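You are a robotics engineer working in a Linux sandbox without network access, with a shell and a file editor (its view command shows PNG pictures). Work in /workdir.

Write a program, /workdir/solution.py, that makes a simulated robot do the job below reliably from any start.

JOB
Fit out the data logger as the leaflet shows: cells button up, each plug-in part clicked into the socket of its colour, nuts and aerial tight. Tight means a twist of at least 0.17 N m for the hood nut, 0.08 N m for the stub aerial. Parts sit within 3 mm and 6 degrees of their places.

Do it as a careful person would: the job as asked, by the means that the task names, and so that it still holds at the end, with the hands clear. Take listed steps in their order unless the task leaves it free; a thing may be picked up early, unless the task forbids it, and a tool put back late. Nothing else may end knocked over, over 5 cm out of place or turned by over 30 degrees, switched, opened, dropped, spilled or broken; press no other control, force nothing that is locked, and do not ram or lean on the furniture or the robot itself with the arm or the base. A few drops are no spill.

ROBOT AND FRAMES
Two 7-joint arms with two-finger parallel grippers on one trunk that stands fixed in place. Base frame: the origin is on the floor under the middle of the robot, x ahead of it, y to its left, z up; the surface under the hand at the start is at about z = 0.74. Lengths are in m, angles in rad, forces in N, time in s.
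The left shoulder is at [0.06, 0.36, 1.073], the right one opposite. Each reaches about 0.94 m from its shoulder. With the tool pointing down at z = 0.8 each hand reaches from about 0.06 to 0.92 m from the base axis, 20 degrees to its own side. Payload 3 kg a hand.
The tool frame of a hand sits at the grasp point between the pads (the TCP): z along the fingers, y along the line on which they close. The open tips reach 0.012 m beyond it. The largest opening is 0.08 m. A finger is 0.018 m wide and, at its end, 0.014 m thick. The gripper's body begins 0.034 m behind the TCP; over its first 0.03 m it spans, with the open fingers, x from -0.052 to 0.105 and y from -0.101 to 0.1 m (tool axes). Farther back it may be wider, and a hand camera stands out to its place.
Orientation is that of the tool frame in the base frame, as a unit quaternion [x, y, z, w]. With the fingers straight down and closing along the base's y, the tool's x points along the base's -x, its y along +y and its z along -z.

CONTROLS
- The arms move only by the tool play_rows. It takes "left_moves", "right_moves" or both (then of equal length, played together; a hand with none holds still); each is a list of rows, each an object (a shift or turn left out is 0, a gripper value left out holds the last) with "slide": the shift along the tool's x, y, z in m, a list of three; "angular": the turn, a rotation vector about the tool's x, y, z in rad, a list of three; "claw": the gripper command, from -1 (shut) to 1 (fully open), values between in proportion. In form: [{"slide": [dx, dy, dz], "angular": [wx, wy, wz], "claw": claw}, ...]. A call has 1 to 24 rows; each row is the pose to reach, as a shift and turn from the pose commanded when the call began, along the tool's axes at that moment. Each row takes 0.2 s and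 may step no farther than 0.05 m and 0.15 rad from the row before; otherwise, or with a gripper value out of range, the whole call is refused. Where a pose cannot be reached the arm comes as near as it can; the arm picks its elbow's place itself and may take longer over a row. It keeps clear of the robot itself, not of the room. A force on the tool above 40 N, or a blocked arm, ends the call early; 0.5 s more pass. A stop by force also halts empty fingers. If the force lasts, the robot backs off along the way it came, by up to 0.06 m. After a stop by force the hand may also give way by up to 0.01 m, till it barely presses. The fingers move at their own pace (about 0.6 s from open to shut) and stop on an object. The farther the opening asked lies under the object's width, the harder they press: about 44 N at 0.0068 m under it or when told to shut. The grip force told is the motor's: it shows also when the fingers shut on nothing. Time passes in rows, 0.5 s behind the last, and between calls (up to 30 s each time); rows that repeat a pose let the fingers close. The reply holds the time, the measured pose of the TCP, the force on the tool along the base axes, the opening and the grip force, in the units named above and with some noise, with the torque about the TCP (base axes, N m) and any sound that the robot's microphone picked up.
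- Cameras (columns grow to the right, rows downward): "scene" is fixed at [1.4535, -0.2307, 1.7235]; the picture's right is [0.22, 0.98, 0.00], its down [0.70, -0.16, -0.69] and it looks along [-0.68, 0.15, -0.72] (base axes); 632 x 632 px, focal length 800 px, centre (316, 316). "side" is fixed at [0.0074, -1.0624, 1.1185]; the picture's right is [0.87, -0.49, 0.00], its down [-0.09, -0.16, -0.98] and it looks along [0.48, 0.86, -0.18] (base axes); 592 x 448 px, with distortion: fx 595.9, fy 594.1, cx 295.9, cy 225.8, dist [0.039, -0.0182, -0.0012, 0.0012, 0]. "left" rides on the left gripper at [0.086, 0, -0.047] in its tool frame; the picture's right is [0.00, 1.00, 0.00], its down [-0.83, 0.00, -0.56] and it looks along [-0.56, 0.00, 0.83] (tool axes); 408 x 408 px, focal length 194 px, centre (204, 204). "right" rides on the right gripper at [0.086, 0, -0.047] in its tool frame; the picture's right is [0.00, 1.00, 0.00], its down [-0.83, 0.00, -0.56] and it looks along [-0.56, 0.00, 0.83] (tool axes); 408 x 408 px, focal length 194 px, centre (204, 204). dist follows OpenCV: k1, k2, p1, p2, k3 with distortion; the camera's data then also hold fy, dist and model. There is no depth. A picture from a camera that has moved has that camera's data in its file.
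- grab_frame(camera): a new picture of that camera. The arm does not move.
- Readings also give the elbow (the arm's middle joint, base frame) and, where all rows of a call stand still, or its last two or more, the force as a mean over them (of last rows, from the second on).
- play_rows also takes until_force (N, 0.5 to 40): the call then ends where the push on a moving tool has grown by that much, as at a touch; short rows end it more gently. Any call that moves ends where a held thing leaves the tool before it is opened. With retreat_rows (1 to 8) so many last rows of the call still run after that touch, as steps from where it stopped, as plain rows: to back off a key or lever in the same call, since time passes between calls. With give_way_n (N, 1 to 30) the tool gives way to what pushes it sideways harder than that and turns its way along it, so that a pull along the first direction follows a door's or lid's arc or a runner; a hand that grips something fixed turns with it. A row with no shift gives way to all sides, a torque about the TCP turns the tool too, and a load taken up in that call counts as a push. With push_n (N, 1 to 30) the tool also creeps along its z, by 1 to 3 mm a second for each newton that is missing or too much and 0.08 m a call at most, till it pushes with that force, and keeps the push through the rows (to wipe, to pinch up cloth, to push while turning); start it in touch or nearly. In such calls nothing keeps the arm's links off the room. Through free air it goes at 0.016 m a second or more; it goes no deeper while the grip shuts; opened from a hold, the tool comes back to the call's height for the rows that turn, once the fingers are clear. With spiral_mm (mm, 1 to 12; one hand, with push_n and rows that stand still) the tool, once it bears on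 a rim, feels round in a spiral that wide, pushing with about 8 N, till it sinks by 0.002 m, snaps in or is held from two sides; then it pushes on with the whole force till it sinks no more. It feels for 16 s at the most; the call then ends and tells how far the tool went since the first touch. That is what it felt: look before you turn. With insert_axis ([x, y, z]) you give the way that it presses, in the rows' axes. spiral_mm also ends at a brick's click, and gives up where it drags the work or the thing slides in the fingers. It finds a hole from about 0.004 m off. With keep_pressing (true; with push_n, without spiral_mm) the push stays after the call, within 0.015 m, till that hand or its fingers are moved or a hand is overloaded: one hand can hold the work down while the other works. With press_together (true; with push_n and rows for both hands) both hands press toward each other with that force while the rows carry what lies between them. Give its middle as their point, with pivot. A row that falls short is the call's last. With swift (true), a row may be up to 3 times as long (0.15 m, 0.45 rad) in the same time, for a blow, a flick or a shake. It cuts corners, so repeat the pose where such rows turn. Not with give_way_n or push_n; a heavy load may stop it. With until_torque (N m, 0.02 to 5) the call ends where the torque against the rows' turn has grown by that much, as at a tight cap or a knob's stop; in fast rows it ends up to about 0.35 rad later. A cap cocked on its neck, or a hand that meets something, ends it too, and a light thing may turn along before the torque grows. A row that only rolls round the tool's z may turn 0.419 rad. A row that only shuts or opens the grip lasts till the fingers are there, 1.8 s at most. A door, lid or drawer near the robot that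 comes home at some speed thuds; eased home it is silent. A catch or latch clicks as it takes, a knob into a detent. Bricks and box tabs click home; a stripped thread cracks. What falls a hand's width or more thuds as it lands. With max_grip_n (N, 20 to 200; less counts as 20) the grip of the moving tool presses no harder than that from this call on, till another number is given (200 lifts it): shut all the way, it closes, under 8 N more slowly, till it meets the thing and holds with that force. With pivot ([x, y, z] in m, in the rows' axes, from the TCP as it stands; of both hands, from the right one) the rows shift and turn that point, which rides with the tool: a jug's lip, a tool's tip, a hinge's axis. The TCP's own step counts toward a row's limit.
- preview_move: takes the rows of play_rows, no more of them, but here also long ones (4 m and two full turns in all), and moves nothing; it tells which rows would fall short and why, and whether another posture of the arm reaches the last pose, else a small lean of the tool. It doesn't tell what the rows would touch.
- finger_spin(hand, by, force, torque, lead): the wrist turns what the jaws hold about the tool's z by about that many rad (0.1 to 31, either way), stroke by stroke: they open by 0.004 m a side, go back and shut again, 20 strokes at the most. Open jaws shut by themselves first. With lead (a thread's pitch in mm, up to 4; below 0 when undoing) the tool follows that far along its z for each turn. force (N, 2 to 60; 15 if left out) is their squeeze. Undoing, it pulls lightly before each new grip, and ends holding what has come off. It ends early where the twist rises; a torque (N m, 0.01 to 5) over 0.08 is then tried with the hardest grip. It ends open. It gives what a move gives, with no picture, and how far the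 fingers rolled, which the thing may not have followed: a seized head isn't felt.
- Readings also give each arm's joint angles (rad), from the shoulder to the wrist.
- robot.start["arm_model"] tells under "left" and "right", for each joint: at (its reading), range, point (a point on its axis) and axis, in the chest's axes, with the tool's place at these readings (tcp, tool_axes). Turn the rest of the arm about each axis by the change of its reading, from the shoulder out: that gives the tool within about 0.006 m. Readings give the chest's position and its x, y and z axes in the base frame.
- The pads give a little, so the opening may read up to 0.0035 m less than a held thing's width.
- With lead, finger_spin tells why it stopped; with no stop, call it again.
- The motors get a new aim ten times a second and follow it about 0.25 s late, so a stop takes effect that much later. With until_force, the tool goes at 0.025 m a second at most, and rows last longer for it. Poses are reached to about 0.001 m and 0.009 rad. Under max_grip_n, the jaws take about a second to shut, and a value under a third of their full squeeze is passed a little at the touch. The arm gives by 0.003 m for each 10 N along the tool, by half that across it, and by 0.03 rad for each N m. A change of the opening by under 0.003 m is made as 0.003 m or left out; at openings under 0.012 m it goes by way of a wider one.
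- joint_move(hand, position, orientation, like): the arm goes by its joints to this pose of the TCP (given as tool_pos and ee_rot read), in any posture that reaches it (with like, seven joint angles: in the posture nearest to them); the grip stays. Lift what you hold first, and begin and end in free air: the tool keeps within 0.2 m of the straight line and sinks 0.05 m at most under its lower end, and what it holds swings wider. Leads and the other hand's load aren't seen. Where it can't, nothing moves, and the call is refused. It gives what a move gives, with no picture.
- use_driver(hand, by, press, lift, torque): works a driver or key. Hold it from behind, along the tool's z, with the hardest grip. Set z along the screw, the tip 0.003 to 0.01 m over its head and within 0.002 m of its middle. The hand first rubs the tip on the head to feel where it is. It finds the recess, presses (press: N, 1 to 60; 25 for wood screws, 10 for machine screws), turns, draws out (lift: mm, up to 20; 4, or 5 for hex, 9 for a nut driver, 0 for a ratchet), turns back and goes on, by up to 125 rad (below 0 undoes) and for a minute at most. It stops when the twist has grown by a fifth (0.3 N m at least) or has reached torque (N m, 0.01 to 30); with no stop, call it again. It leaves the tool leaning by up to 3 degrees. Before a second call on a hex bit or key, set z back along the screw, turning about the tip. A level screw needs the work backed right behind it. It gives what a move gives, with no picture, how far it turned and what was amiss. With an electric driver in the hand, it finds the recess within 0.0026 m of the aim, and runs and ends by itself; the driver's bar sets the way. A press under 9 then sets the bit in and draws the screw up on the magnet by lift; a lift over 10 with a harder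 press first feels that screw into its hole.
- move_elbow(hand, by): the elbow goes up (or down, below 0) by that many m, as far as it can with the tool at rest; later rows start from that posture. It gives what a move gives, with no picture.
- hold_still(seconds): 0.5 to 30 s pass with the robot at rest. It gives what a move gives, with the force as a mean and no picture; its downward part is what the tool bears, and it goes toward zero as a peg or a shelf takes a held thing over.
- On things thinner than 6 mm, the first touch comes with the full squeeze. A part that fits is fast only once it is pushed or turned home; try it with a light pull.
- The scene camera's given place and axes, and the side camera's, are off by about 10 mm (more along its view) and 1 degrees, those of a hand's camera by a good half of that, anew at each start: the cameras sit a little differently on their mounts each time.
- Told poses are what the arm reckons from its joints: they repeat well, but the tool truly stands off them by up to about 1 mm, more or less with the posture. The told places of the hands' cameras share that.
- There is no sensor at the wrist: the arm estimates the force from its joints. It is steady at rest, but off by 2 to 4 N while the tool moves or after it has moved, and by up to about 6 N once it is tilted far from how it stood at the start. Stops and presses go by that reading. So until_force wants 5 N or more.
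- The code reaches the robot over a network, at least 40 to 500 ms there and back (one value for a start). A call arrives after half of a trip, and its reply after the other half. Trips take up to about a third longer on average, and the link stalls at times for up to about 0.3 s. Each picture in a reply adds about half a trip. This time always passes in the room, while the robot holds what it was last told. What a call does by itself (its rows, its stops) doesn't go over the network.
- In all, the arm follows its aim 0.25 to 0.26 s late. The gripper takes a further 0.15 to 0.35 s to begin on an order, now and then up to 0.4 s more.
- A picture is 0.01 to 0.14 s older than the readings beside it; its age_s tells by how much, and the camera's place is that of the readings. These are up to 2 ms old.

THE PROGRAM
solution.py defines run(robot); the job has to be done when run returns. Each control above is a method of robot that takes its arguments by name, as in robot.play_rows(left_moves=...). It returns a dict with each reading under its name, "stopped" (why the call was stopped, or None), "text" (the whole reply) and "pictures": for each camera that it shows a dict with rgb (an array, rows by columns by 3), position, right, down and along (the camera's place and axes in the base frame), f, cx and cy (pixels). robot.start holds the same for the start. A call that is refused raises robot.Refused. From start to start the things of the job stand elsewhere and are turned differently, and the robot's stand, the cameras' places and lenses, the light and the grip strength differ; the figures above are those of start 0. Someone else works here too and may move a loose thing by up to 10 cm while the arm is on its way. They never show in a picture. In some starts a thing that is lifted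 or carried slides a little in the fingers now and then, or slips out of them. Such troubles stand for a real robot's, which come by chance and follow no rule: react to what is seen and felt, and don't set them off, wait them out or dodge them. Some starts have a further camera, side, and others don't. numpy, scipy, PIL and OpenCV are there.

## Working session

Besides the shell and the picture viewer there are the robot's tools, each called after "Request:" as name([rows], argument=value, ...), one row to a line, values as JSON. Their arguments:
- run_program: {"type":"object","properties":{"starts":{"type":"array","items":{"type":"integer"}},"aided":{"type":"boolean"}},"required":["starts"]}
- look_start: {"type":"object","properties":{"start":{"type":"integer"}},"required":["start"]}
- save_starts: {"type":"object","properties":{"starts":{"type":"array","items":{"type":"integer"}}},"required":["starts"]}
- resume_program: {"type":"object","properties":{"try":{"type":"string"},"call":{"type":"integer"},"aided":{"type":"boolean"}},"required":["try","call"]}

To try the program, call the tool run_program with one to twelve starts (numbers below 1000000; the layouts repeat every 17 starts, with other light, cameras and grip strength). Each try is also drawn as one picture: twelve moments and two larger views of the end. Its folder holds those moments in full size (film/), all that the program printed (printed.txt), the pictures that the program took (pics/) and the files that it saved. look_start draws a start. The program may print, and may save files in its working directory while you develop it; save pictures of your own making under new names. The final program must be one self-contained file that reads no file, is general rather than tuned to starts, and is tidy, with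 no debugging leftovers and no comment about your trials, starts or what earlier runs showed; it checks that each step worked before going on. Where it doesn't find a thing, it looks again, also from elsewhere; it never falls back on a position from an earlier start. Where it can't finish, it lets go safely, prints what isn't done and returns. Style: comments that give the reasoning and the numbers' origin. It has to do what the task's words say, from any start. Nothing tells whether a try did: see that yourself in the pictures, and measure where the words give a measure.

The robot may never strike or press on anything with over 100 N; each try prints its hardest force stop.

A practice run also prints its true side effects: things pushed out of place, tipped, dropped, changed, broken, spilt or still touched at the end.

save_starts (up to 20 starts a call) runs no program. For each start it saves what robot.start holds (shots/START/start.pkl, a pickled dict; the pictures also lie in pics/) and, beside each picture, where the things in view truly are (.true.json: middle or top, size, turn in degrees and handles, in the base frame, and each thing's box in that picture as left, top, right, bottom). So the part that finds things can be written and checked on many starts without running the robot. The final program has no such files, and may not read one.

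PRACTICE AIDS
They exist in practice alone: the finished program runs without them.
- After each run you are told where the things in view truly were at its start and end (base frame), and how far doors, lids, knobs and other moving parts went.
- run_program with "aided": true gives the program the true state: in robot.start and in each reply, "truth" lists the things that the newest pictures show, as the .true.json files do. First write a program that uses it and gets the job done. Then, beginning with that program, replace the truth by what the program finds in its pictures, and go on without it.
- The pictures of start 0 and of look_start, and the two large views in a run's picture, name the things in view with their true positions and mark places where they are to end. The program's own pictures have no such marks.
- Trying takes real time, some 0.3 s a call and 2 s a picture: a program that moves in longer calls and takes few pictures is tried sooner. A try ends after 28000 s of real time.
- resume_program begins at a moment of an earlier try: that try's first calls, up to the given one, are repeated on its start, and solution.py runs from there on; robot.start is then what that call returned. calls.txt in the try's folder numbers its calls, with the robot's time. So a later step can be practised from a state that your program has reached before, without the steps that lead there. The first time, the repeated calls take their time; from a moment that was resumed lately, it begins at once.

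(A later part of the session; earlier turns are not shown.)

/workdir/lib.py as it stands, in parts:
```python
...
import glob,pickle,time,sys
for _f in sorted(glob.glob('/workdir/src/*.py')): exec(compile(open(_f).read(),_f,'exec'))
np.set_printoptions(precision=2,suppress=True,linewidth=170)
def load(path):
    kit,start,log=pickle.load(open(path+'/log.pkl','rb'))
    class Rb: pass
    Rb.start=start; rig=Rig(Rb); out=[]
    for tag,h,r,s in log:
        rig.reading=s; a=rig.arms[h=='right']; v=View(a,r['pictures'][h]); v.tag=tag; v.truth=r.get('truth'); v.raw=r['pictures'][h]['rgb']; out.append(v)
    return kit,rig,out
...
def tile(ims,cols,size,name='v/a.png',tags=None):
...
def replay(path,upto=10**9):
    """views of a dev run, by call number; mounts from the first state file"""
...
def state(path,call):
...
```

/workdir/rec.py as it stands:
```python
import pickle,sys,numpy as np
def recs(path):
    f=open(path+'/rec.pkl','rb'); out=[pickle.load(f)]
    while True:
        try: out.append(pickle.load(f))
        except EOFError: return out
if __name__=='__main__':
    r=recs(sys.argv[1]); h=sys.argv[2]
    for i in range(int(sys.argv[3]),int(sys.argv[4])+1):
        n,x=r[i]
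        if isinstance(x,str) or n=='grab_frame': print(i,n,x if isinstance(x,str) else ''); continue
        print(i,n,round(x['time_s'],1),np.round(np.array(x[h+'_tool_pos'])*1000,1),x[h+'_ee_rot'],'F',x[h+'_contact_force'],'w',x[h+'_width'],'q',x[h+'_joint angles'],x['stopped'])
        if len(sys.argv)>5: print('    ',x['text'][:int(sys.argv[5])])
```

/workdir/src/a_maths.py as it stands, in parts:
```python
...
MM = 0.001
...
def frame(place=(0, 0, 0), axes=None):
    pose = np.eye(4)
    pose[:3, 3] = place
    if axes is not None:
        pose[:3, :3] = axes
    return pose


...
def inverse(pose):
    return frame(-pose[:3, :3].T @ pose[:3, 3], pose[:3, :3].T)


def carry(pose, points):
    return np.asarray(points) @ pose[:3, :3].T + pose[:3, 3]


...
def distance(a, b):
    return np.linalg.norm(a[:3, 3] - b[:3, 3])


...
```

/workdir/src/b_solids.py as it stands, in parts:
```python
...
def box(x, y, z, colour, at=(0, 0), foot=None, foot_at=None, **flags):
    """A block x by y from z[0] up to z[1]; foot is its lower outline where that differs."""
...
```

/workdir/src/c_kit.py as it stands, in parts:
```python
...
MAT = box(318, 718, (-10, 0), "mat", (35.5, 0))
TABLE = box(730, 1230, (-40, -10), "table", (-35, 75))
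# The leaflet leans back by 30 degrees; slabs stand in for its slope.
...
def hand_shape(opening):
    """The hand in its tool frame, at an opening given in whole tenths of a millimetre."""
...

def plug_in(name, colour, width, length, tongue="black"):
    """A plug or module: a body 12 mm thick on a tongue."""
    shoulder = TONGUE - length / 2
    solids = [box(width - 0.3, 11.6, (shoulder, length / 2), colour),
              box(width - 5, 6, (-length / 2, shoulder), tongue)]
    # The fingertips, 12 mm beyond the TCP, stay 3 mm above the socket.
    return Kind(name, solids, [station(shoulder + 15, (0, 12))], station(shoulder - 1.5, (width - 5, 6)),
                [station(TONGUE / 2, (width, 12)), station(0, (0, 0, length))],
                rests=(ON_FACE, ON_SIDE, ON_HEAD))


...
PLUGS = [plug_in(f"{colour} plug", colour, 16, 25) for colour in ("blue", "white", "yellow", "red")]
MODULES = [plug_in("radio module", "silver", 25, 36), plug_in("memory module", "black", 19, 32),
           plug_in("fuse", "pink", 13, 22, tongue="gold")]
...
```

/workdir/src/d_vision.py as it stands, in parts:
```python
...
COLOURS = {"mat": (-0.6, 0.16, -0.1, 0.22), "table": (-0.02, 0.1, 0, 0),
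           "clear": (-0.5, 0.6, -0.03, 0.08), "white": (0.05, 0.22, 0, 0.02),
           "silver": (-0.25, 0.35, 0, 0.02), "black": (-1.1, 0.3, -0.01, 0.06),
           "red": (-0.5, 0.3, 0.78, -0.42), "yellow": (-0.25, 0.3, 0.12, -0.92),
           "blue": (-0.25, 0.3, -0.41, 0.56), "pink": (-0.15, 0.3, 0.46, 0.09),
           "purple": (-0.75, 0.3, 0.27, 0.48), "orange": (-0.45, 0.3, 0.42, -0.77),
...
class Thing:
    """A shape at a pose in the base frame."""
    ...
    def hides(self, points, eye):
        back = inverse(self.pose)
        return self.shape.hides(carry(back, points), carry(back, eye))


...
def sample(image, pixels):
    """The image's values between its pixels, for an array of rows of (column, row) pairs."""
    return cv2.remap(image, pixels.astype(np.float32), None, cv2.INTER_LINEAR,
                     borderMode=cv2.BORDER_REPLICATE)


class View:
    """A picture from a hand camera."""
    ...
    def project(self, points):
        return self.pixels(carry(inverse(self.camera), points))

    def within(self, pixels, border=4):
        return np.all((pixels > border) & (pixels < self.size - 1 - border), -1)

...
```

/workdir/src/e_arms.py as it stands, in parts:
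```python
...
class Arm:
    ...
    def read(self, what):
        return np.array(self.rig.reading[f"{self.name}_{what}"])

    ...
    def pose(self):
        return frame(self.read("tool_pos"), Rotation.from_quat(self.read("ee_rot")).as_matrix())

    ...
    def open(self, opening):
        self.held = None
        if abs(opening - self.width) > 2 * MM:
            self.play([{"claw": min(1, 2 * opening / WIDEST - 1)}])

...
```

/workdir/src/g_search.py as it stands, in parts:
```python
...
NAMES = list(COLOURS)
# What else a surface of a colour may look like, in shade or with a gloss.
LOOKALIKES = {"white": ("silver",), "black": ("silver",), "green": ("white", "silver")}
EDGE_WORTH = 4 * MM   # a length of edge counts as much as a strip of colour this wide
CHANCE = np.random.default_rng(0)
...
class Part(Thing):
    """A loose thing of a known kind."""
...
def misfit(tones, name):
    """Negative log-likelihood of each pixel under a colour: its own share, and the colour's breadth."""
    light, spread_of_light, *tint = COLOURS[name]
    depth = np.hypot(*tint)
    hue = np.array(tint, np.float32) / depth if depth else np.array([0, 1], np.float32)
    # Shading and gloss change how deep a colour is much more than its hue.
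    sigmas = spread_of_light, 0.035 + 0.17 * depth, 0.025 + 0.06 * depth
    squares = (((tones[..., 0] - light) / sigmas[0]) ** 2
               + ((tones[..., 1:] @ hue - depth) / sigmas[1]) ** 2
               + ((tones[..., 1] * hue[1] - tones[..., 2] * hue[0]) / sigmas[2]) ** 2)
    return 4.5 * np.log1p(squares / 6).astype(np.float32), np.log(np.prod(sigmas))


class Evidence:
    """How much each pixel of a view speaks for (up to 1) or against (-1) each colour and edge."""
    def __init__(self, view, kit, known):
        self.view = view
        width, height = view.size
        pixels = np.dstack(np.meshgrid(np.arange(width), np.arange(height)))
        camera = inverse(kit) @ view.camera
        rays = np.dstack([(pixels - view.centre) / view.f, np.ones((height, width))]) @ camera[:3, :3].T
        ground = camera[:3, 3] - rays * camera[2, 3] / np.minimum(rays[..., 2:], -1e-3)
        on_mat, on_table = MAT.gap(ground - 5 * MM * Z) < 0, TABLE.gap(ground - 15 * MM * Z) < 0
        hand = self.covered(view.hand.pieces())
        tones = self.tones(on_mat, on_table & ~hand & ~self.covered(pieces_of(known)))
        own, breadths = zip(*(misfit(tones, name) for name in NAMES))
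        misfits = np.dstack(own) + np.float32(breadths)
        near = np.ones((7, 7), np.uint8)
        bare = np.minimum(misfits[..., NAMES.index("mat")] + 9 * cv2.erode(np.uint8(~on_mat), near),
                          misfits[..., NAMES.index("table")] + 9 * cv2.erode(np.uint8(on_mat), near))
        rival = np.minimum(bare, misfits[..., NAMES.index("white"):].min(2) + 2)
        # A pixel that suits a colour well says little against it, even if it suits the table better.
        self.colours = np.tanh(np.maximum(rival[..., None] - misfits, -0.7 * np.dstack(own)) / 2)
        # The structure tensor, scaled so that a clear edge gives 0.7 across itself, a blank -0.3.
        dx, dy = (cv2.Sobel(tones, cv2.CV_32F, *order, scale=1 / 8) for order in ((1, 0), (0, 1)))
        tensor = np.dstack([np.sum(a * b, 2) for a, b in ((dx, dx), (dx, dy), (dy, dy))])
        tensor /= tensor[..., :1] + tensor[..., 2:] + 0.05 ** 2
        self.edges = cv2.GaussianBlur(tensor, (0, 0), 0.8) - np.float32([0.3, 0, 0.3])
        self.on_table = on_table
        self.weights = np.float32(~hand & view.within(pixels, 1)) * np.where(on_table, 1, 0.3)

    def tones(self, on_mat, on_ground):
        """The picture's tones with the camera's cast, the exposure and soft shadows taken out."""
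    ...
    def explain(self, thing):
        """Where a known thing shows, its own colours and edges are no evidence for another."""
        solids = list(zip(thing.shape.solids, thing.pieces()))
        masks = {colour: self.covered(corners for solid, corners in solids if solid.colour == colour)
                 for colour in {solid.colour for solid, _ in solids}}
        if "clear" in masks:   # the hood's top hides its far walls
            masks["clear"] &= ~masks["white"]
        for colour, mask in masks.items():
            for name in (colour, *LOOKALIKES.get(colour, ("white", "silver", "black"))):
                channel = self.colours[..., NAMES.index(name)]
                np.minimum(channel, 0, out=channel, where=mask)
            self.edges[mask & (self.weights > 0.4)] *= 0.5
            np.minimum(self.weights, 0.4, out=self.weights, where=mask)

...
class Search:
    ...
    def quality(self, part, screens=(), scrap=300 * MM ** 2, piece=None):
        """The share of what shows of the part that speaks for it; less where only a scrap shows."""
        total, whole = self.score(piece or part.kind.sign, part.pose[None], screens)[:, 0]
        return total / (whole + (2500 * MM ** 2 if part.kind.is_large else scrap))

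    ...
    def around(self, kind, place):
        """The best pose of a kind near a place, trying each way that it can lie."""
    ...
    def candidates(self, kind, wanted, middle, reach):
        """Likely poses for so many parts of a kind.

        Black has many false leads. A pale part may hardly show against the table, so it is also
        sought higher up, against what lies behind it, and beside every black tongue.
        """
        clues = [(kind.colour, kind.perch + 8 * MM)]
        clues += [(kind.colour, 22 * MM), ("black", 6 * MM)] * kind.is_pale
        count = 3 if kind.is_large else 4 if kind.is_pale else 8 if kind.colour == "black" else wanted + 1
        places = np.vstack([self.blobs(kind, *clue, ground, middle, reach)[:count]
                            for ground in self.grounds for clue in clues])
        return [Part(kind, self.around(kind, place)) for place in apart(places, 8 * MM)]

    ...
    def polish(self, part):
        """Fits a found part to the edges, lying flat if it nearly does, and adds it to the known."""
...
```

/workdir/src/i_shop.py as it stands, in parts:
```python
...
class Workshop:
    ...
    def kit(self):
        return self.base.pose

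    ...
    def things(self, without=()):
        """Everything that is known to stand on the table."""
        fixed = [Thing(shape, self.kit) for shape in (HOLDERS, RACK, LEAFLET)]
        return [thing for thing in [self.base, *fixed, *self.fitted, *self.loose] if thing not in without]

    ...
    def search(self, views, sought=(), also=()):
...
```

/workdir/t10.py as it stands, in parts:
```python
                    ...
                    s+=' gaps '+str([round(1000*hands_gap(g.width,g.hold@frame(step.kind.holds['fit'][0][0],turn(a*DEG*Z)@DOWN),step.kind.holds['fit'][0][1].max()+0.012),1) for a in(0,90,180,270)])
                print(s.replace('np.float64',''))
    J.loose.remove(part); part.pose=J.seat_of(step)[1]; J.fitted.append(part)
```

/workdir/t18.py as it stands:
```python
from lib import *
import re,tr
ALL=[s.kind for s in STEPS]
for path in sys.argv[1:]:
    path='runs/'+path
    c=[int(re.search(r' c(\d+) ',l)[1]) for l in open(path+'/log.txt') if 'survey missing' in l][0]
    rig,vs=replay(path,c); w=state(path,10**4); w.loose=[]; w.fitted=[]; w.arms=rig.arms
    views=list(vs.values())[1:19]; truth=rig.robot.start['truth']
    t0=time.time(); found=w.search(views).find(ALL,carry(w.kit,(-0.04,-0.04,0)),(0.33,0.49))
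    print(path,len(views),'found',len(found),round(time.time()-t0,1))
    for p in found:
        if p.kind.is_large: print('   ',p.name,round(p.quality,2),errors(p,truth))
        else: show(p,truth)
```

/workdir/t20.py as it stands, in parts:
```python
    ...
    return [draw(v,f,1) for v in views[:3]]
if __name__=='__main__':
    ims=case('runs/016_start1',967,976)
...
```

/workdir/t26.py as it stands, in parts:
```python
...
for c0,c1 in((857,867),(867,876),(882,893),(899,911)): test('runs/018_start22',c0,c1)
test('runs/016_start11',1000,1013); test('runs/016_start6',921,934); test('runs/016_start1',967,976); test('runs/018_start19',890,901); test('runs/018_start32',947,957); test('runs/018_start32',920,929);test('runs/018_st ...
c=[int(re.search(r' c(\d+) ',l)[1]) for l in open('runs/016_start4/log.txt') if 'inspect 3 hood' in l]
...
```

View /workdir/v/a.png

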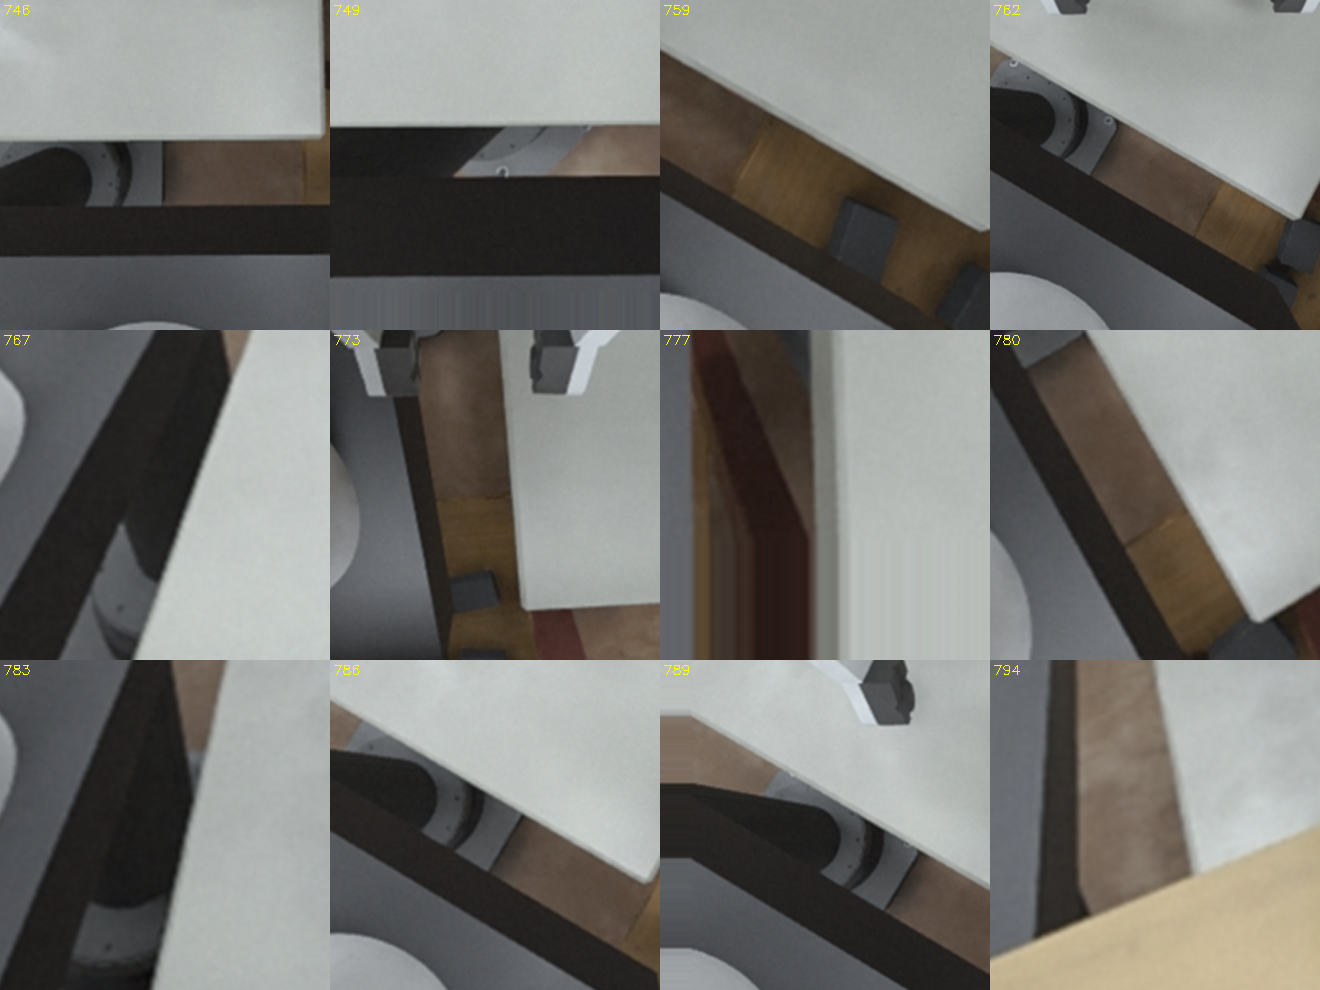

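```bash
cd /workdir && cat > t30.py <<'EOF'
from lib import *
# top-down mosaics in the kit's frame, to measure the table's edges
ims=[];tags=[]
for path in sys.argv[1:]:
    p='runs/'+path
    rig,vs=replay(p,900 if path=='019_start39' else 75); kit=rig.kit
    xs=np.arange(-0.52,0.42,0.002); ys=np.arange(-0.66,0.78,0.002)
    P=np.dstack([*np.meshgrid(xs,ys),np.full((len(ys),len(xs)),-0.01)]); W=carry(kit,P)
    acc=np.zeros(P.shape); n=np.zeros(P.shape[:2])
    for v in vs.values():
        px=v.project(W); loc=carry(inverse(v.camera),W)
        ok=v.within(px)&(px[...,1]<250)&(loc[...,2]>0.05)
        w=ok/np.linalg.norm(W-v.eye,axis=2)**4
        acc+=sample(v.rgb,px)*w[...,None]; n+=w
    im=np.uint8(acc/(n[...,None]+1e-9))[:,:,::-1].copy()
    c=np.round((TABLE.upper[:,:2]-(xs[0],ys[0]))/0.002).astype(np.int32); cv2.polylines(im,[c],True,(0,255,0),1)
    ims.append(im); tags.append(f'{path} {kit[:2,3]}')
    g=im.mean(2); row=g[int((-0.2-ys[0])/0.002):int((-0.05-ys[0])/0.002)].mean(0)
    i=np.argmax(np.diff(row[:110])); print(path,kit[:2,3],'front edge',round(xs[i]+0.001,3),'abs',round(xs[i]+kit[0,3],3))
tile(ims,4,480,tags=tags)
EOF
python t30.py 019_start{39,33,35,40,41,45,48,37}
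```

```text
019_start39 [0.61 0.09] front edge -0.387 abs 0.222
019_start33 [ 0.61 -0.01] front edge -0.401 abs 0.208
019_start35 [0.61 0.09] front edge -0.401 abs 0.208
019_start40 [ 0.66 -0.01] front edge -0.401 abs 0.258
019_start41 [ 0.61 -0.06] front edge -0.353 abs 0.257
019_start45 [0.61 0.09] front edge -0.401 abs 0.208
019_start48 [0.71 0.04] front edge -0.401 abs 0.308
019_start37 [ 0.61 -0.01] front edge -0.401 abs 0.208
```

View /workdir/v/a.png

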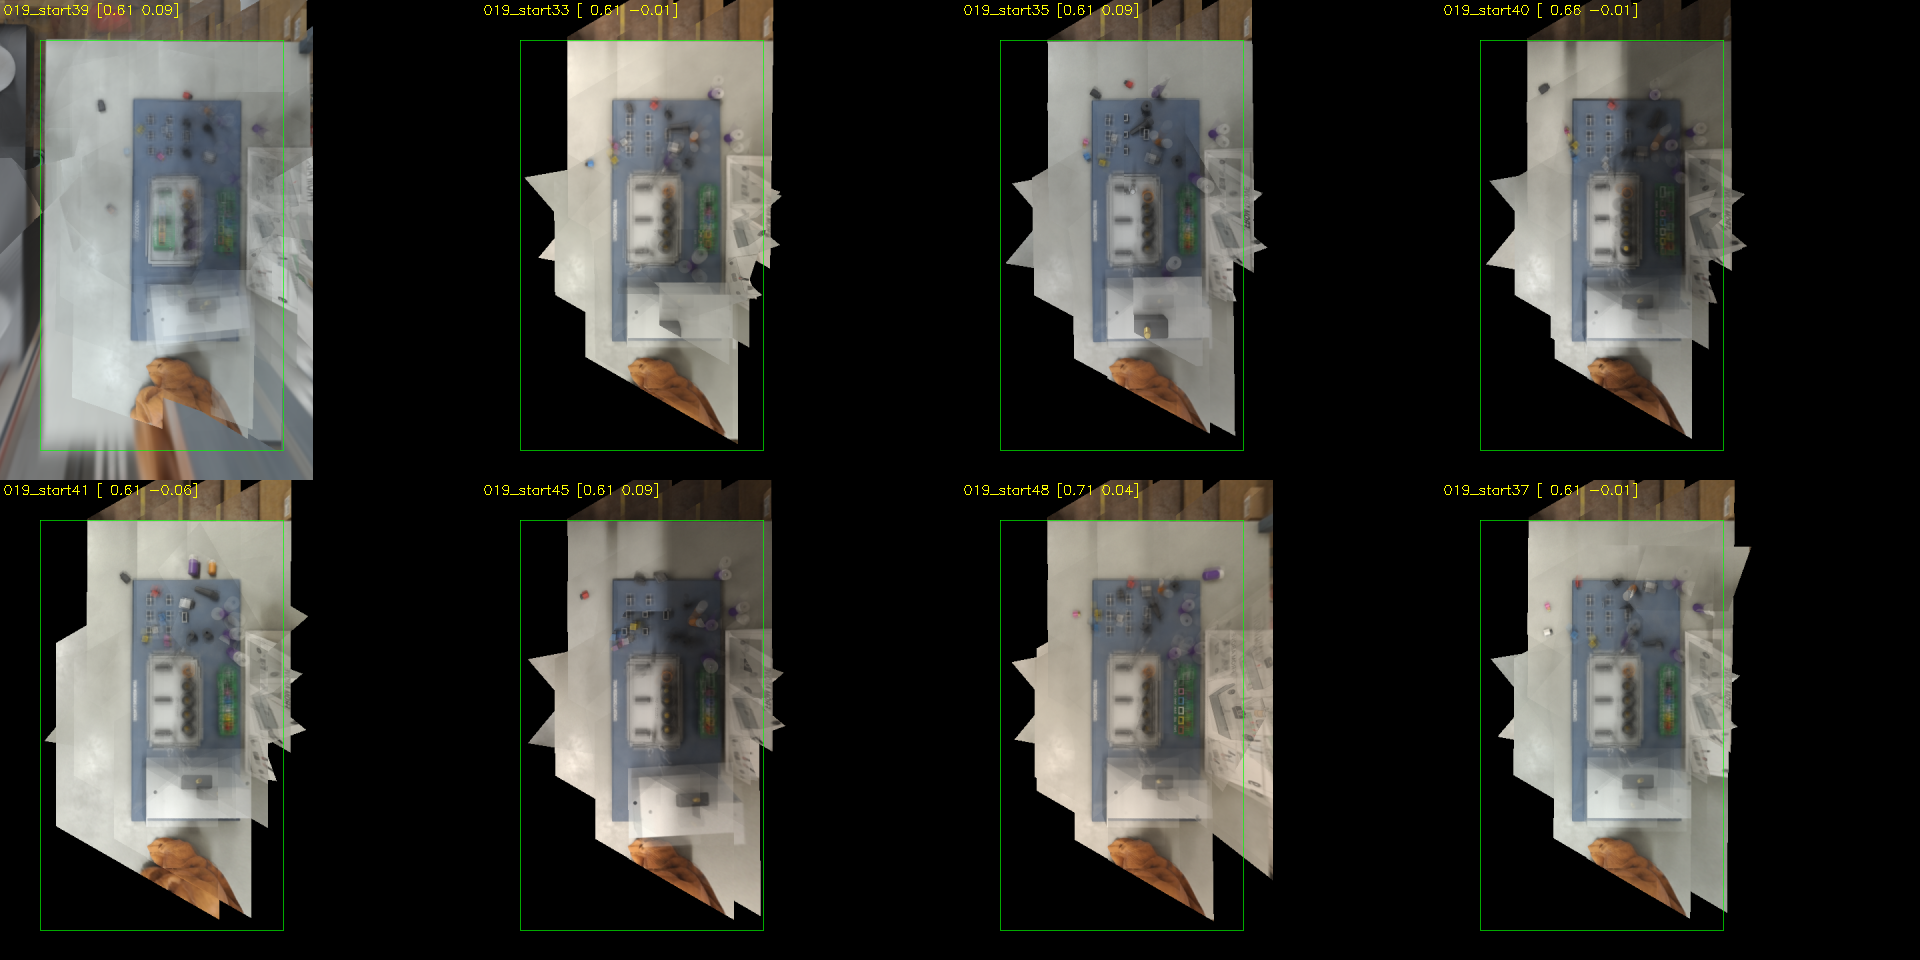

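```bash
cd /workdir && python - <<'EOF'
def sub(f,a,b):
    s=open(f).read(); assert s.count(a)==1,(f,a,s.count(a)); open(f,'w').write(s.replace(a,b))
sub('src/c_kit.py','TABLE = box(730, 1230, (-40, -10), "table", (-35, 75))','''# The table without its outermost centimetre, as its edge would pass for a part's.
TABLE = box(706, 1220, (-40, -10), "table", (-23, 80))''')
EOF
cat > t31.py <<'EOF'
from lib import *
import lib,re
# cache of close-up cases with pale parts
cases=[]
for p in sorted(glob.glob('runs/01[5-9]*/log.txt')):
    cs=[]
    for l in open(p):
        m=re.search(r' c(\d+) p\d+\] +inspect (\d) (radio module|white plug) \[(.*?)\] q ([-\d.]+)(.*)',l)
        if m:
            place=np.array(m[4].split(),float)/1000
            e=re.search(r'ERR \[(.*?)\]',m[6]); err=np.linalg.norm(np.array(e[1].split(),float)) if e else 99
            if err<6 and (place[2]<0.753 or float(m[5])<0.33): cs.append((int(m[1]),m[3],place,float(m[5])))
    if not cs: continue
    path=p[:-8]; rig,vs=replay(path,max(c[0] for c in cs))
    for c,name,place,q in cs:
        V=[v for k,v in vs.items() if k<=c][-3:]
        cases.append((path,c,name,place,q,[(v.arm.name,v.tool,v.hand.shape.corners[:,1].max(),v.f,v.centre,v.raw,v.arm.mount,v.arm.light,v.call) for v in V]))
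        print(path,c,name,place,q,flush=True)
pickle.dump(cases,open('v/pale.pkl','wb'))
EOF
python t31.py | awk '{print $1,$2,$3,$NF}' | sed 's/runs.//' | paste - - - - 
```

```text
015_start2 485 white 0.41	015_start5 655 radio 0.19	015_start5 680 radio 0.21	016_start1 599 white 0.45
016_start10 68 white 0.3	016_start10 496 white 0.32	016_start11 560 white 0.4	016_start11 727 radio 0.16
016_start11 756 radio 0.15	016_start11 806 radio 0.16	016_start11 819 radio 0.18	016_start12 528 white 0.38
016_start12 706 radio 0.18	016_start4 68 white 0.3	016_start4 382 white 0.26	016_start4 562 radio 0.21
016_start6 519 white 0.4	016_start6 597 white 0.4	016_start7 536 white 0.42	016_start8 373 white 0.32
018_start17 565 white 0.31	018_start17 593 white 0.38	018_start19 499 white 0.41	018_start19 670 radio 0.19
018_start19 711 radio 0.18	018_start20 68 white 0.35	018_start20 350 white 0.34	018_start22 676 radio 0.23
018_start31 546 white 0.41	018_start31 837 radio 0.25	018_start32 591 white 0.41	018_start32 757 radio 0.29
019_start33 379 white 0.4	019_start33 550 radio 0.26	019_start35 568 white 0.41	019_start37 343 white 0.34
019_start39 617 radio 0.13	019_start41 572 white 0.4	019_start41 771 radio 0.2	019_start48 526 white 0.41
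019_start48 724 radio 0.19			
```

```bash
cd /workdir && cat > t32.py <<'EOF'
from lib import *
import lib
cases=pickle.load(open('v/pale.pkl','rb'))
class A: pass
def views(raw):
    out=[]
    for name,tool,ymax,f,centre,rgb,mount,light,call in raw:
        v=View.__new__(View); v.arm=A(); v.arm.mount=mount; v.arm.light=light; v.tool=tool
        v.hand=Thing(hand_shape(800),tool); v.f=f; v.centre=centre; v.raw=rgb; v.call=call
        v.rgb=cv2.GaussianBlur(np.asarray(rgb,np.float32),(0,0),0.7); v.size=np.array(v.rgb.shape[1::-1]); out.append(v)
    return out
def prep(case):
    path,c,name,place,q,raw=case; w=state(path,max(c,int(sorted(glob.glob(path+'/state*'))[0][-8:-4]))); kind=[k for k in PLUGS+MODULES if k.name==name][0]
    w.loose=[p for p in w.loose if p.kind is not kind]
    return w,kind,views(raw),place
if __name__=='__main__':
  poses={}
  for case in cases:
    w,kind,V,place=prep(case); s=w.search(V)
    p=Part(kind,s.around(kind,place)); s.polish(p); poses[case[:2]]=p.pose
    if kind is not MODULES[0]: continue
    out=[]
    for v,e in zip(V,s.evidence):
        keep={}
        orig=Evidence.tones
        def t(self,*a): keep['t']=orig(self,*a); return keep['t']
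        Evidence.tones=t; Evidence(v,w.kit,w.things()); Evidence.tones=orig
        pts,nr,ar,col=p.shape.skin; W=carry(p.pose,pts); N=nr@p.pose[:3,:3].T
        vis=(np.sum(N*(v.eye-W),1)>0)&~p.hides(W,v.eye)
        for sel in ((col==NAMES.index('silver'))&(N[:,2]>0.7),(col==NAMES.index('silver'))&(N[:,2]<0.7),(col==NAMES.index('black'))&(N[:,2]>0.7)):
            if (vis&sel).any():
                px=v.project(W[vis&sel]); out.append(np.median(sample(keep['t'],px[None])[0],0))
    print(case[0][5:],case[1],round(distance(p.pose,frame(place))*1000,1),' '.join(f'{o[0]:.2f}/{o[1]:.2f}/{o[2]:.2f}' for o in out),flush=True)
  pickle.dump(poses,open('v/pale_poses.pkl','wb'))
EOF
python t32.py
```

```text
015_start5 655 0.0 -0.21/0.01/0.01 -0.21/-0.01/-0.00 -0.80/-0.00/0.06 0.09/-0.00/0.03 -0.36/-0.00/-0.02 -0.71/-0.01/0.02 0.12/-0.01/0.04 -0.70/-0.00/0.00 -0.62/-0.00/0.04
015_start5 680 0.1 -0.22/0.02/0.01 -0.23/-0.02/0.00 -0.81/-0.02/0.06 0.10/-0.01/0.03 -0.43/-0.00/-0.01 -0.72/-0.00/0.03 0.12/-0.01/0.04 -0.67/0.00/0.00 -0.60/-0.01/0.04
016_start11 727 1.3 -0.21/-0.00/0.01 -0.49/-0.04/0.11 -0.08/0.00/-0.00 0.07/-0.01/0.03 -0.36/-0.03/0.09 -0.76/-0.01/0.03 -0.20/-0.00/0.03 -0.33/-0.01/0.02 -0.80/-0.00/0.03
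016_start11 756 0.1 -0.14/0.00/0.01 -0.21/-0.01/-0.01 -0.72/-0.02/0.05 0.05/-0.01/0.03 -0.29/-0.00/-0.01 -0.61/-0.01/0.02 0.08/-0.00/0.03 -0.49/-0.00/-0.02 -0.58/-0.01/0.05
016_start11 806 0.1 -0.34/0.01/0.02 -0.69/-0.07/0.17 -0.91/-0.00/0.05 -0.01/0.00/0.04 -0.83/-0.10/0.21 -0.78/0.00/0.04 -0.08/0.00/0.05 -0.76/-0.09/0.21 -0.84/-0.00/0.05
016_start11 819 38.8 -0.42/-0.01/0.03 -0.23/-0.01/0.05 -0.04/-0.01/0.05 -0.10/-0.01/0.04 -0.45/-0.01/0.03 -0.37/-0.00/0.03
016_start12 706 0.0 -0.16/0.01/0.01 -0.30/-0.02/-0.00 -0.81/-0.01/0.05 0.10/-0.00/0.03 -0.27/-0.00/-0.01 -0.61/-0.01/0.04 0.11/-0.01/0.04 -0.67/-0.00/0.01 -0.59/-0.01/0.05
016_start4 562 0.1 -0.23/0.01/0.03 -0.23/-0.01/0.00 -0.78/-0.00/0.06 0.10/-0.01/0.03 -0.40/-0.00/-0.02 -0.68/-0.00/0.03 0.14/-0.01/0.04 -0.74/-0.00/0.01 -0.61/-0.01/0.04
018_start19 670 0.6 -0.22/0.02/0.01 -0.25/-0.01/-0.00 -0.80/-0.01/0.05 0.10/-0.01/0.03 -0.24/0.00/0.00 -0.67/0.00/0.03 0.11/-0.01/0.04 -0.74/-0.00/0.00 -0.58/-0.00/0.03
018_start19 711 0.0 -0.21/0.02/0.01 -0.25/-0.01/-0.01 -0.81/-0.01/0.05 0.10/-0.01/0.03 -0.31/0.01/-0.03 -0.66/0.01/0.02 0.12/-0.01/0.04 -0.68/0.01/-0.01 -0.59/0.00/0.03
018_start22 676 0.1 -0.26/0.02/0.01 -0.30/-0.01/0.00 -0.84/-0.01/0.05 0.09/-0.01/0.03 -0.40/0.00/-0.02 -0.67/-0.00/0.03 0.12/-0.01/0.03 -0.72/0.00/0.01 -0.59/-0.00/0.04
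018_start31 837 0.0 -0.31/0.01/0.01 -0.34/-0.01/-0.00 -0.84/-0.01/0.06 0.09/-0.00/0.04 -0.32/-0.01/-0.01 -0.66/-0.01/0.04 0.09/-0.00/0.04 -0.73/-0.01/0.01 -0.66/-0.01/0.04
018_start32 757 2.3 -0.26/0.01/0.01 -0.32/-0.01/0.03 -0.95/-0.02/0.07 0.18/-0.01/0.03 -0.62/-0.01/0.05 -0.73/-0.00/0.04 -0.22/0.00/0.03 -0.29/-0.00/0.02 -0.95/-0.02/0.07
019_start33 550 0.0 -0.33/0.03/-0.00 -0.26/-0.00/-0.01 -0.84/0.00/0.02 0.07/-0.00/0.03 -0.61/0.00/-0.02 -0.65/0.00/0.03 0.14/-0.01/0.04 -0.58/0.01/-0.05 -0.63/0.00/0.03
019_start39 617 0.1 -0.16/0.01/0.01 -0.19/-0.01/0.00 -0.74/-0.02/0.06 0.10/-0.00/0.03 -0.25/0.00/-0.00 -0.62/-0.01/0.04 0.12/-0.01/0.03 -0.61/-0.01/0.01 -0.57/-0.01/0.05
019_start41 771 0.2 -0.28/0.03/-0.00 -0.36/-0.01/-0.01 -0.87/0.00/0.06 0.11/-0.00/0.03 -0.21/0.00/0.00 -0.71/0.00/0.02 0.11/-0.01/0.04 -0.73/-0.01/-0.01 -0.65/0.00/0.02
019_start48 724 0.1 -0.27/0.03/-0.00 -0.23/0.00/-0.02 -0.82/0.00/0.04 0.08/-0.01/0.04 -0.36/0.01/-0.02 -0.67/0.01/0.01 0.09/-0.01/0.04 -0.75/0.01/-0.02 -0.67/0.01/0.03
```

```bash
cd /workdir && cat > t33.py <<'EOF'
import sys,glob,pickle
V=sys.argv[1]
SUBS={
'g':[('"clear": (-0.5, 0.6, -0.03, 0.08), "white"','"clear": (-0.5, 0.6, -0.03, 0.08), "grey": (-0.76, 0.2, 0, 0.04), "white"'),
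     ('tongue="black"','tongue="grey"'),('"black": ("silver",), ','"black": ("silver", "grey"), "grey": ("black", "silver"), '),
     ('("white", "silver", "black")))','("white", "silver", "black", "grey")))'),('("black", 6 * MM)]','("grey", 6 * MM)]')],
'e':[('tensor[..., 2:] + 0.05 ** 2','tensor[..., 2:] + (0.012 + 2.8 / (view.rgb.mean(2, keepdims=True) + 8)) ** 2')],
's':[('"silver": (-0.25, 0.35, 0, 0.02)','"silver": (-0.17, 0.35, 0, 0.02)')],
't':[('''    sigmas = spread_of_light, 0.035''','''    spread_of_light = np.where(tones[..., 0] > light, 0.055, 0.1) if name == "table" else spread_of_light
    sigmas = spread_of_light, 0.035'''),('np.log(np.prod(sigmas))','np.log(COLOURS[name][1] * sigmas[1] * sigmas[2])')],
}
src=''.join(open(f).read() for f in sorted(glob.glob('/workdir/src/*.py')))
for k in V.strip('0'):
    for a,b in SUBS[k]: assert src.count(a)==1,a; src=src.replace(a,b)
exec(src); exec(open('lib.py').read().split('\n',3)[3]); exec(open('t32.py').read().split('\n',2)[2].split("if __name__")[0])
poses=pickle.load(open('v/pale_poses.pkl','rb')); R={'radio module':[],'white plug':[]}
for case in cases[::1]:
    if case[:2]==('runs/016_start11',819) or case[2]=='white plug' and case[4]>0.36: continue
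    w,kind,Vs,place=prep(case); p=Part(kind,poses[case[:2]]); s=w.search(Vs)
    for e in s.evidence: 
        e.weights*=e.on_table
        for t in w.things(): e.explain(t)
    q=s.quality(p); s.known.append(p)
    for e in s.evidence: e.explain(p)
    f=max([s.quality(x) for x in s.candidates(kind,1,place,0.15)],default=-1)
    R[kind.name].append((q,f))
for k,r in R.items():
    r=np.array(r); print(V,k[:5],'true',np.sort(r[:,0])[:8],'med',round(np.median(r[:,0]),2),'false',-np.sort(-r[:,1])[:6],flush=True)
EOF
( (python t33.py 0; python t33.py ge; python t33.py gest) > v/o1.txt 2>&1 & (python t33.py g; python t33.py ges; python t33.py get) > v/o2.txt 2>&1; wait); cat v/o1.txt v/o2.txt
```

```text
0 radio true [0.11 0.13 0.14 0.15 0.17 0.18 0.19 0.19] med 0.19 false [0.24 0.22 0.15 0.14 0.12 0.1 ]
0 white true [0.24 0.29 0.29 0.3  0.3  0.31 0.34 0.35] med 0.3 false [0.11 0.09 0.08 0.08 0.08 0.07]
ge radio true [0.13 0.15 0.2  0.23 0.24 0.24 0.25 0.25] med 0.26 false [0.27 0.25 0.15 0.14 0.12 0.11]
ge white true [0.28 0.32 0.33 0.33 0.34 0.35 0.41 0.42] med 0.34 false [0.14 0.13 0.13 0.12 0.1  0.09]
gest radio true [0.14 0.2  0.32 0.32 0.34 0.37 0.37 0.38] med 0.38 false [0.23 0.21 0.14 0.13 0.12 0.11]
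gest white true [0.32 0.33 0.33 0.34 0.34 0.39 0.43 0.43] med 0.34 false [0.14 0.13 0.12 0.12 0.1  0.09]
g radio true [0.12 0.12 0.16 0.19 0.21 0.21 0.22 0.23] med 0.23 false [0.26 0.23 0.14 0.13 0.11 0.1 ]
g white true [0.25 0.3  0.3  0.3  0.3  0.32 0.37 0.37] med 0.3 false [0.12 0.11 0.09 0.08 0.08 0.08]
ges radio true [0.14 0.16 0.23 0.26 0.27 0.27 0.28 0.28] med 0.29 false [0.23 0.21 0.13 0.12 0.12 0.11]
ges white true [0.28 0.32 0.33 0.33 0.34 0.35 0.42 0.42] med 0.34 false [0.16 0.13 0.12 0.12 0.1  0.1 ]
get radio true [0.13 0.19 0.29 0.31 0.31 0.34 0.34 0.35] med 0.35 false [0.27 0.25 0.15 0.14 0.12 0.11]
get white true [0.32 0.33 0.33 0.33 0.34 0.39 0.43 0.43] med 0.34 false [0.17 0.13 0.12 0.1  0.1  0.09]
```

```bash
cd /workdir && python - <<'EOF'
def sub(f,a,b):
    s=open(f).read(); assert s.count(a)==1,(f,a,s.count(a)); open(f,'w').write(s.replace(a,b))
sub('src/d_vision.py','''           "clear": (-0.5, 0.6, -0.03, 0.08), "white": (0.05, 0.22, 0, 0.02),
           "silver": (-0.25, 0.35, 0, 0.02), "black": (-1.1, 0.3, -0.01, 0.06),
''','''           "clear": (-0.5, 0.6, -0.03, 0.08), "grey": (-0.76, 0.2, 0, 0.04),
           "white": (0.05, 0.22, 0, 0.02), "silver": (-0.17, 0.35, 0, 0.02), "black": (-1.1, 0.3, -0.01, 0.06),
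''')
sub('src/c_kit.py','tongue="black"','tongue="grey"')
g='src/g_search.py'
sub(g,'''LOOKALIKES = {"white": ("silver",), "black": ("silver",), "green": ("white", "silver")}
''','''NEUTRALS = ("white", "silver", "grey", "black")
LOOKALIKES = {"white": NEUTRALS[:2], "black": NEUTRALS[1:], "green": NEUTRALS[:2]}
''')
sub(g,'LOOKALIKES.get(colour, ("white", "silver", "black"))','LOOKALIKES.get(colour, NEUTRALS)')
sub(g,'("black", 6 * MM)]','("grey", 6 * MM)]')
sub(g,'beside every black tongue','beside every grey tongue')
sub(g,'''        tensor /= tensor[..., :1] + tensor[..., 2:] + 0.05 ** 2
''','''        grain = 0.012 + 2.8 / (view.rgb.mean(2, keepdims=True) + 8)   # it weighs more in dark places
        tensor /= tensor[..., :1] + tensor[..., 2:] + grain ** 2
''')
sub(g,'''    squares = (((tones[..., 0] - light) / sigmas[0]) ** 2
''','''    brighter = tones[..., 0] - light
    if name == "table":   # shadows darken it, but nothing makes it much brighter
        brighter = np.maximum(brighter, 1.8 * brighter)
    squares = ((brighter / sigmas[0]) ** 2
''')
sub(g,'''        rival = np.minimum(bare, misfits''','''        # Clear and grey, which come before white, are too much like other colours to be their rivals.
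        rival = np.minimum(bare, misfits''')
EOF
python chk.py
(python t18.py 019_start{33,35,37,39} 018_start{17,32} > v/o1.txt 2>&1 &  python t18.py 019_start{40,41,45,48} 016_start{4,12} > v/o2.txt 2>&1; wait); cat v/o1.txt v/o2.txt | sed 's/np.float64//g; s/array//g' | sed -E 's/([0-9]\.[0-9][0-9])[0-9]+/\1/g' | cut -c1-110
```

```text
undefined set()
attrs? set()
once []
long 1
runs/019_start33 18 found 17 46.7
    hood 0.47 ((0.35), (0.10))
    circuit board 0.52 ((0.67), (0.20))
    aerial   [ 678.89 -284.87  759.71] tilt 96 0.4
runs/019_start35 18 found 17 35.7
    hood 0.47 ((0.85), (0.22))
    circuit board 0.51 ((0.92), (0.24))
    aerial   [ 628.15 -182.67  758.69] tilt 96 0.38
    radio mo [-1.25 -0.01 -0.9 ] tilt 90/90 dyaw 1 0.24
runs/019_start37 18 found 17 40.1
    hood 0.48 ((0.24), (0.18))
    circuit board 0.54 ((0.41), (0.17))
    aerial   [ 718.67 -183.23  759.12] tilt 96 0.39
runs/019_start39 18 found 16 38.5
    hood 0.45 ((0.34), (0.11))
    circuit board 0.51 ((0.29), (0.24))
    aerial   [ 705.14 -191.58  782.1 ] tilt 0 0.33
    radio mo [-0.97  0.51 -0.16] tilt 90/90 dyaw -0 0.28
    white pl [-1.52  0.11  0.41] tilt 90/90 dyaw -0 0.29
runs/018_start17 18 found 16 43.5
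    hood 0.45 ((0.54), (0.11))
    circuit board 0.49 ((0.68), (0.11))
    aerial   [ 705.29 -191.17  783.42] tilt 0 0.28
    white pl [ 4.16 -3.45  1.39] tilt 90/59 dyaw -88 0.26
runs/018_start32 18 found 16 40.9
    hood 0.47 ((2.16), (0.20))
    circuit board 0.51 ((2.54), (0.12))
    cell     [1.17 2.13 0.73] tilt 0/0 dyaw -18 0.49
    aerial   [698.54 -97.27 760.64] tilt 96 0.37
    nut      [ 1.7   1.91 -0.1 ] tilt 0/0 dyaw -66 0.41
runs/019_start40 18 found 17 57.1
    hood 0.47 ((1.02), (0.21))
    circuit board 0.44 ((0.64), (0.08))
    aerial   [ 781.6  -311.66  758.48] tilt 96 0.31
    memory m [403.1  392.13   9.7 ] tilt 90/90 dyaw -85 0.16
    radio mo [-0.11 -1.08  3.46] tilt 88/90 dyaw 4 0.34
runs/019_start41 18 found 17 36.7
    hood 0.46 ((0.70), (0.06))
    circuit board 0.54 ((0.82), (0.19))
    aerial   [ 701.26 -383.16  759.73] tilt 96 0.39
runs/019_start45 18 found 17 60.5
    hood 0.44 ((0.67), (0.17))
    circuit board 0.47 ((0.94), (0.11))
    aerial   [690.51 -87.85 762.07] tilt 90 0.23
    nut      [ 37.8  -92.39   1.57] tilt 180/0 dyaw -66 0.27
    nut      [-28.44 112.48  15.78] tilt 90/0 dyaw -8 0.21
    radio mo [-3.77 -3.33  2.54] tilt 90/79 dyaw 32 0.3
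runs/019_start48 18 found 17 35.0
    hood 0.47 ((0.49), (0.20))
    circuit board 0.52 ((0.57), (0.20))
    aerial   [ 772.24 -223.15  759.4 ] tilt 96 0.45
runs/016_start4 18 found 17 45.4
    hood 0.37 ((1.10), (0.22))
    circuit board 0.48 ((1.29), (0.12))
    aerial   [ 651.86 -261.67  759.47] tilt 96 0.44
    radio mo [-0.15 -0.07  0.13] tilt 90/90 dyaw 0 0.28
    white pl [-1.25 -0.53  0.23] tilt 0/0 dyaw 2 0.22
runs/016_start12 18 found 17 28.5
    hood 0.47 ((0.41), (0.04))
    circuit board 0.52 ((1.09), (0.28))
    aerial   [ 752.81 -305.28  759.48] tilt 96 0.49
```

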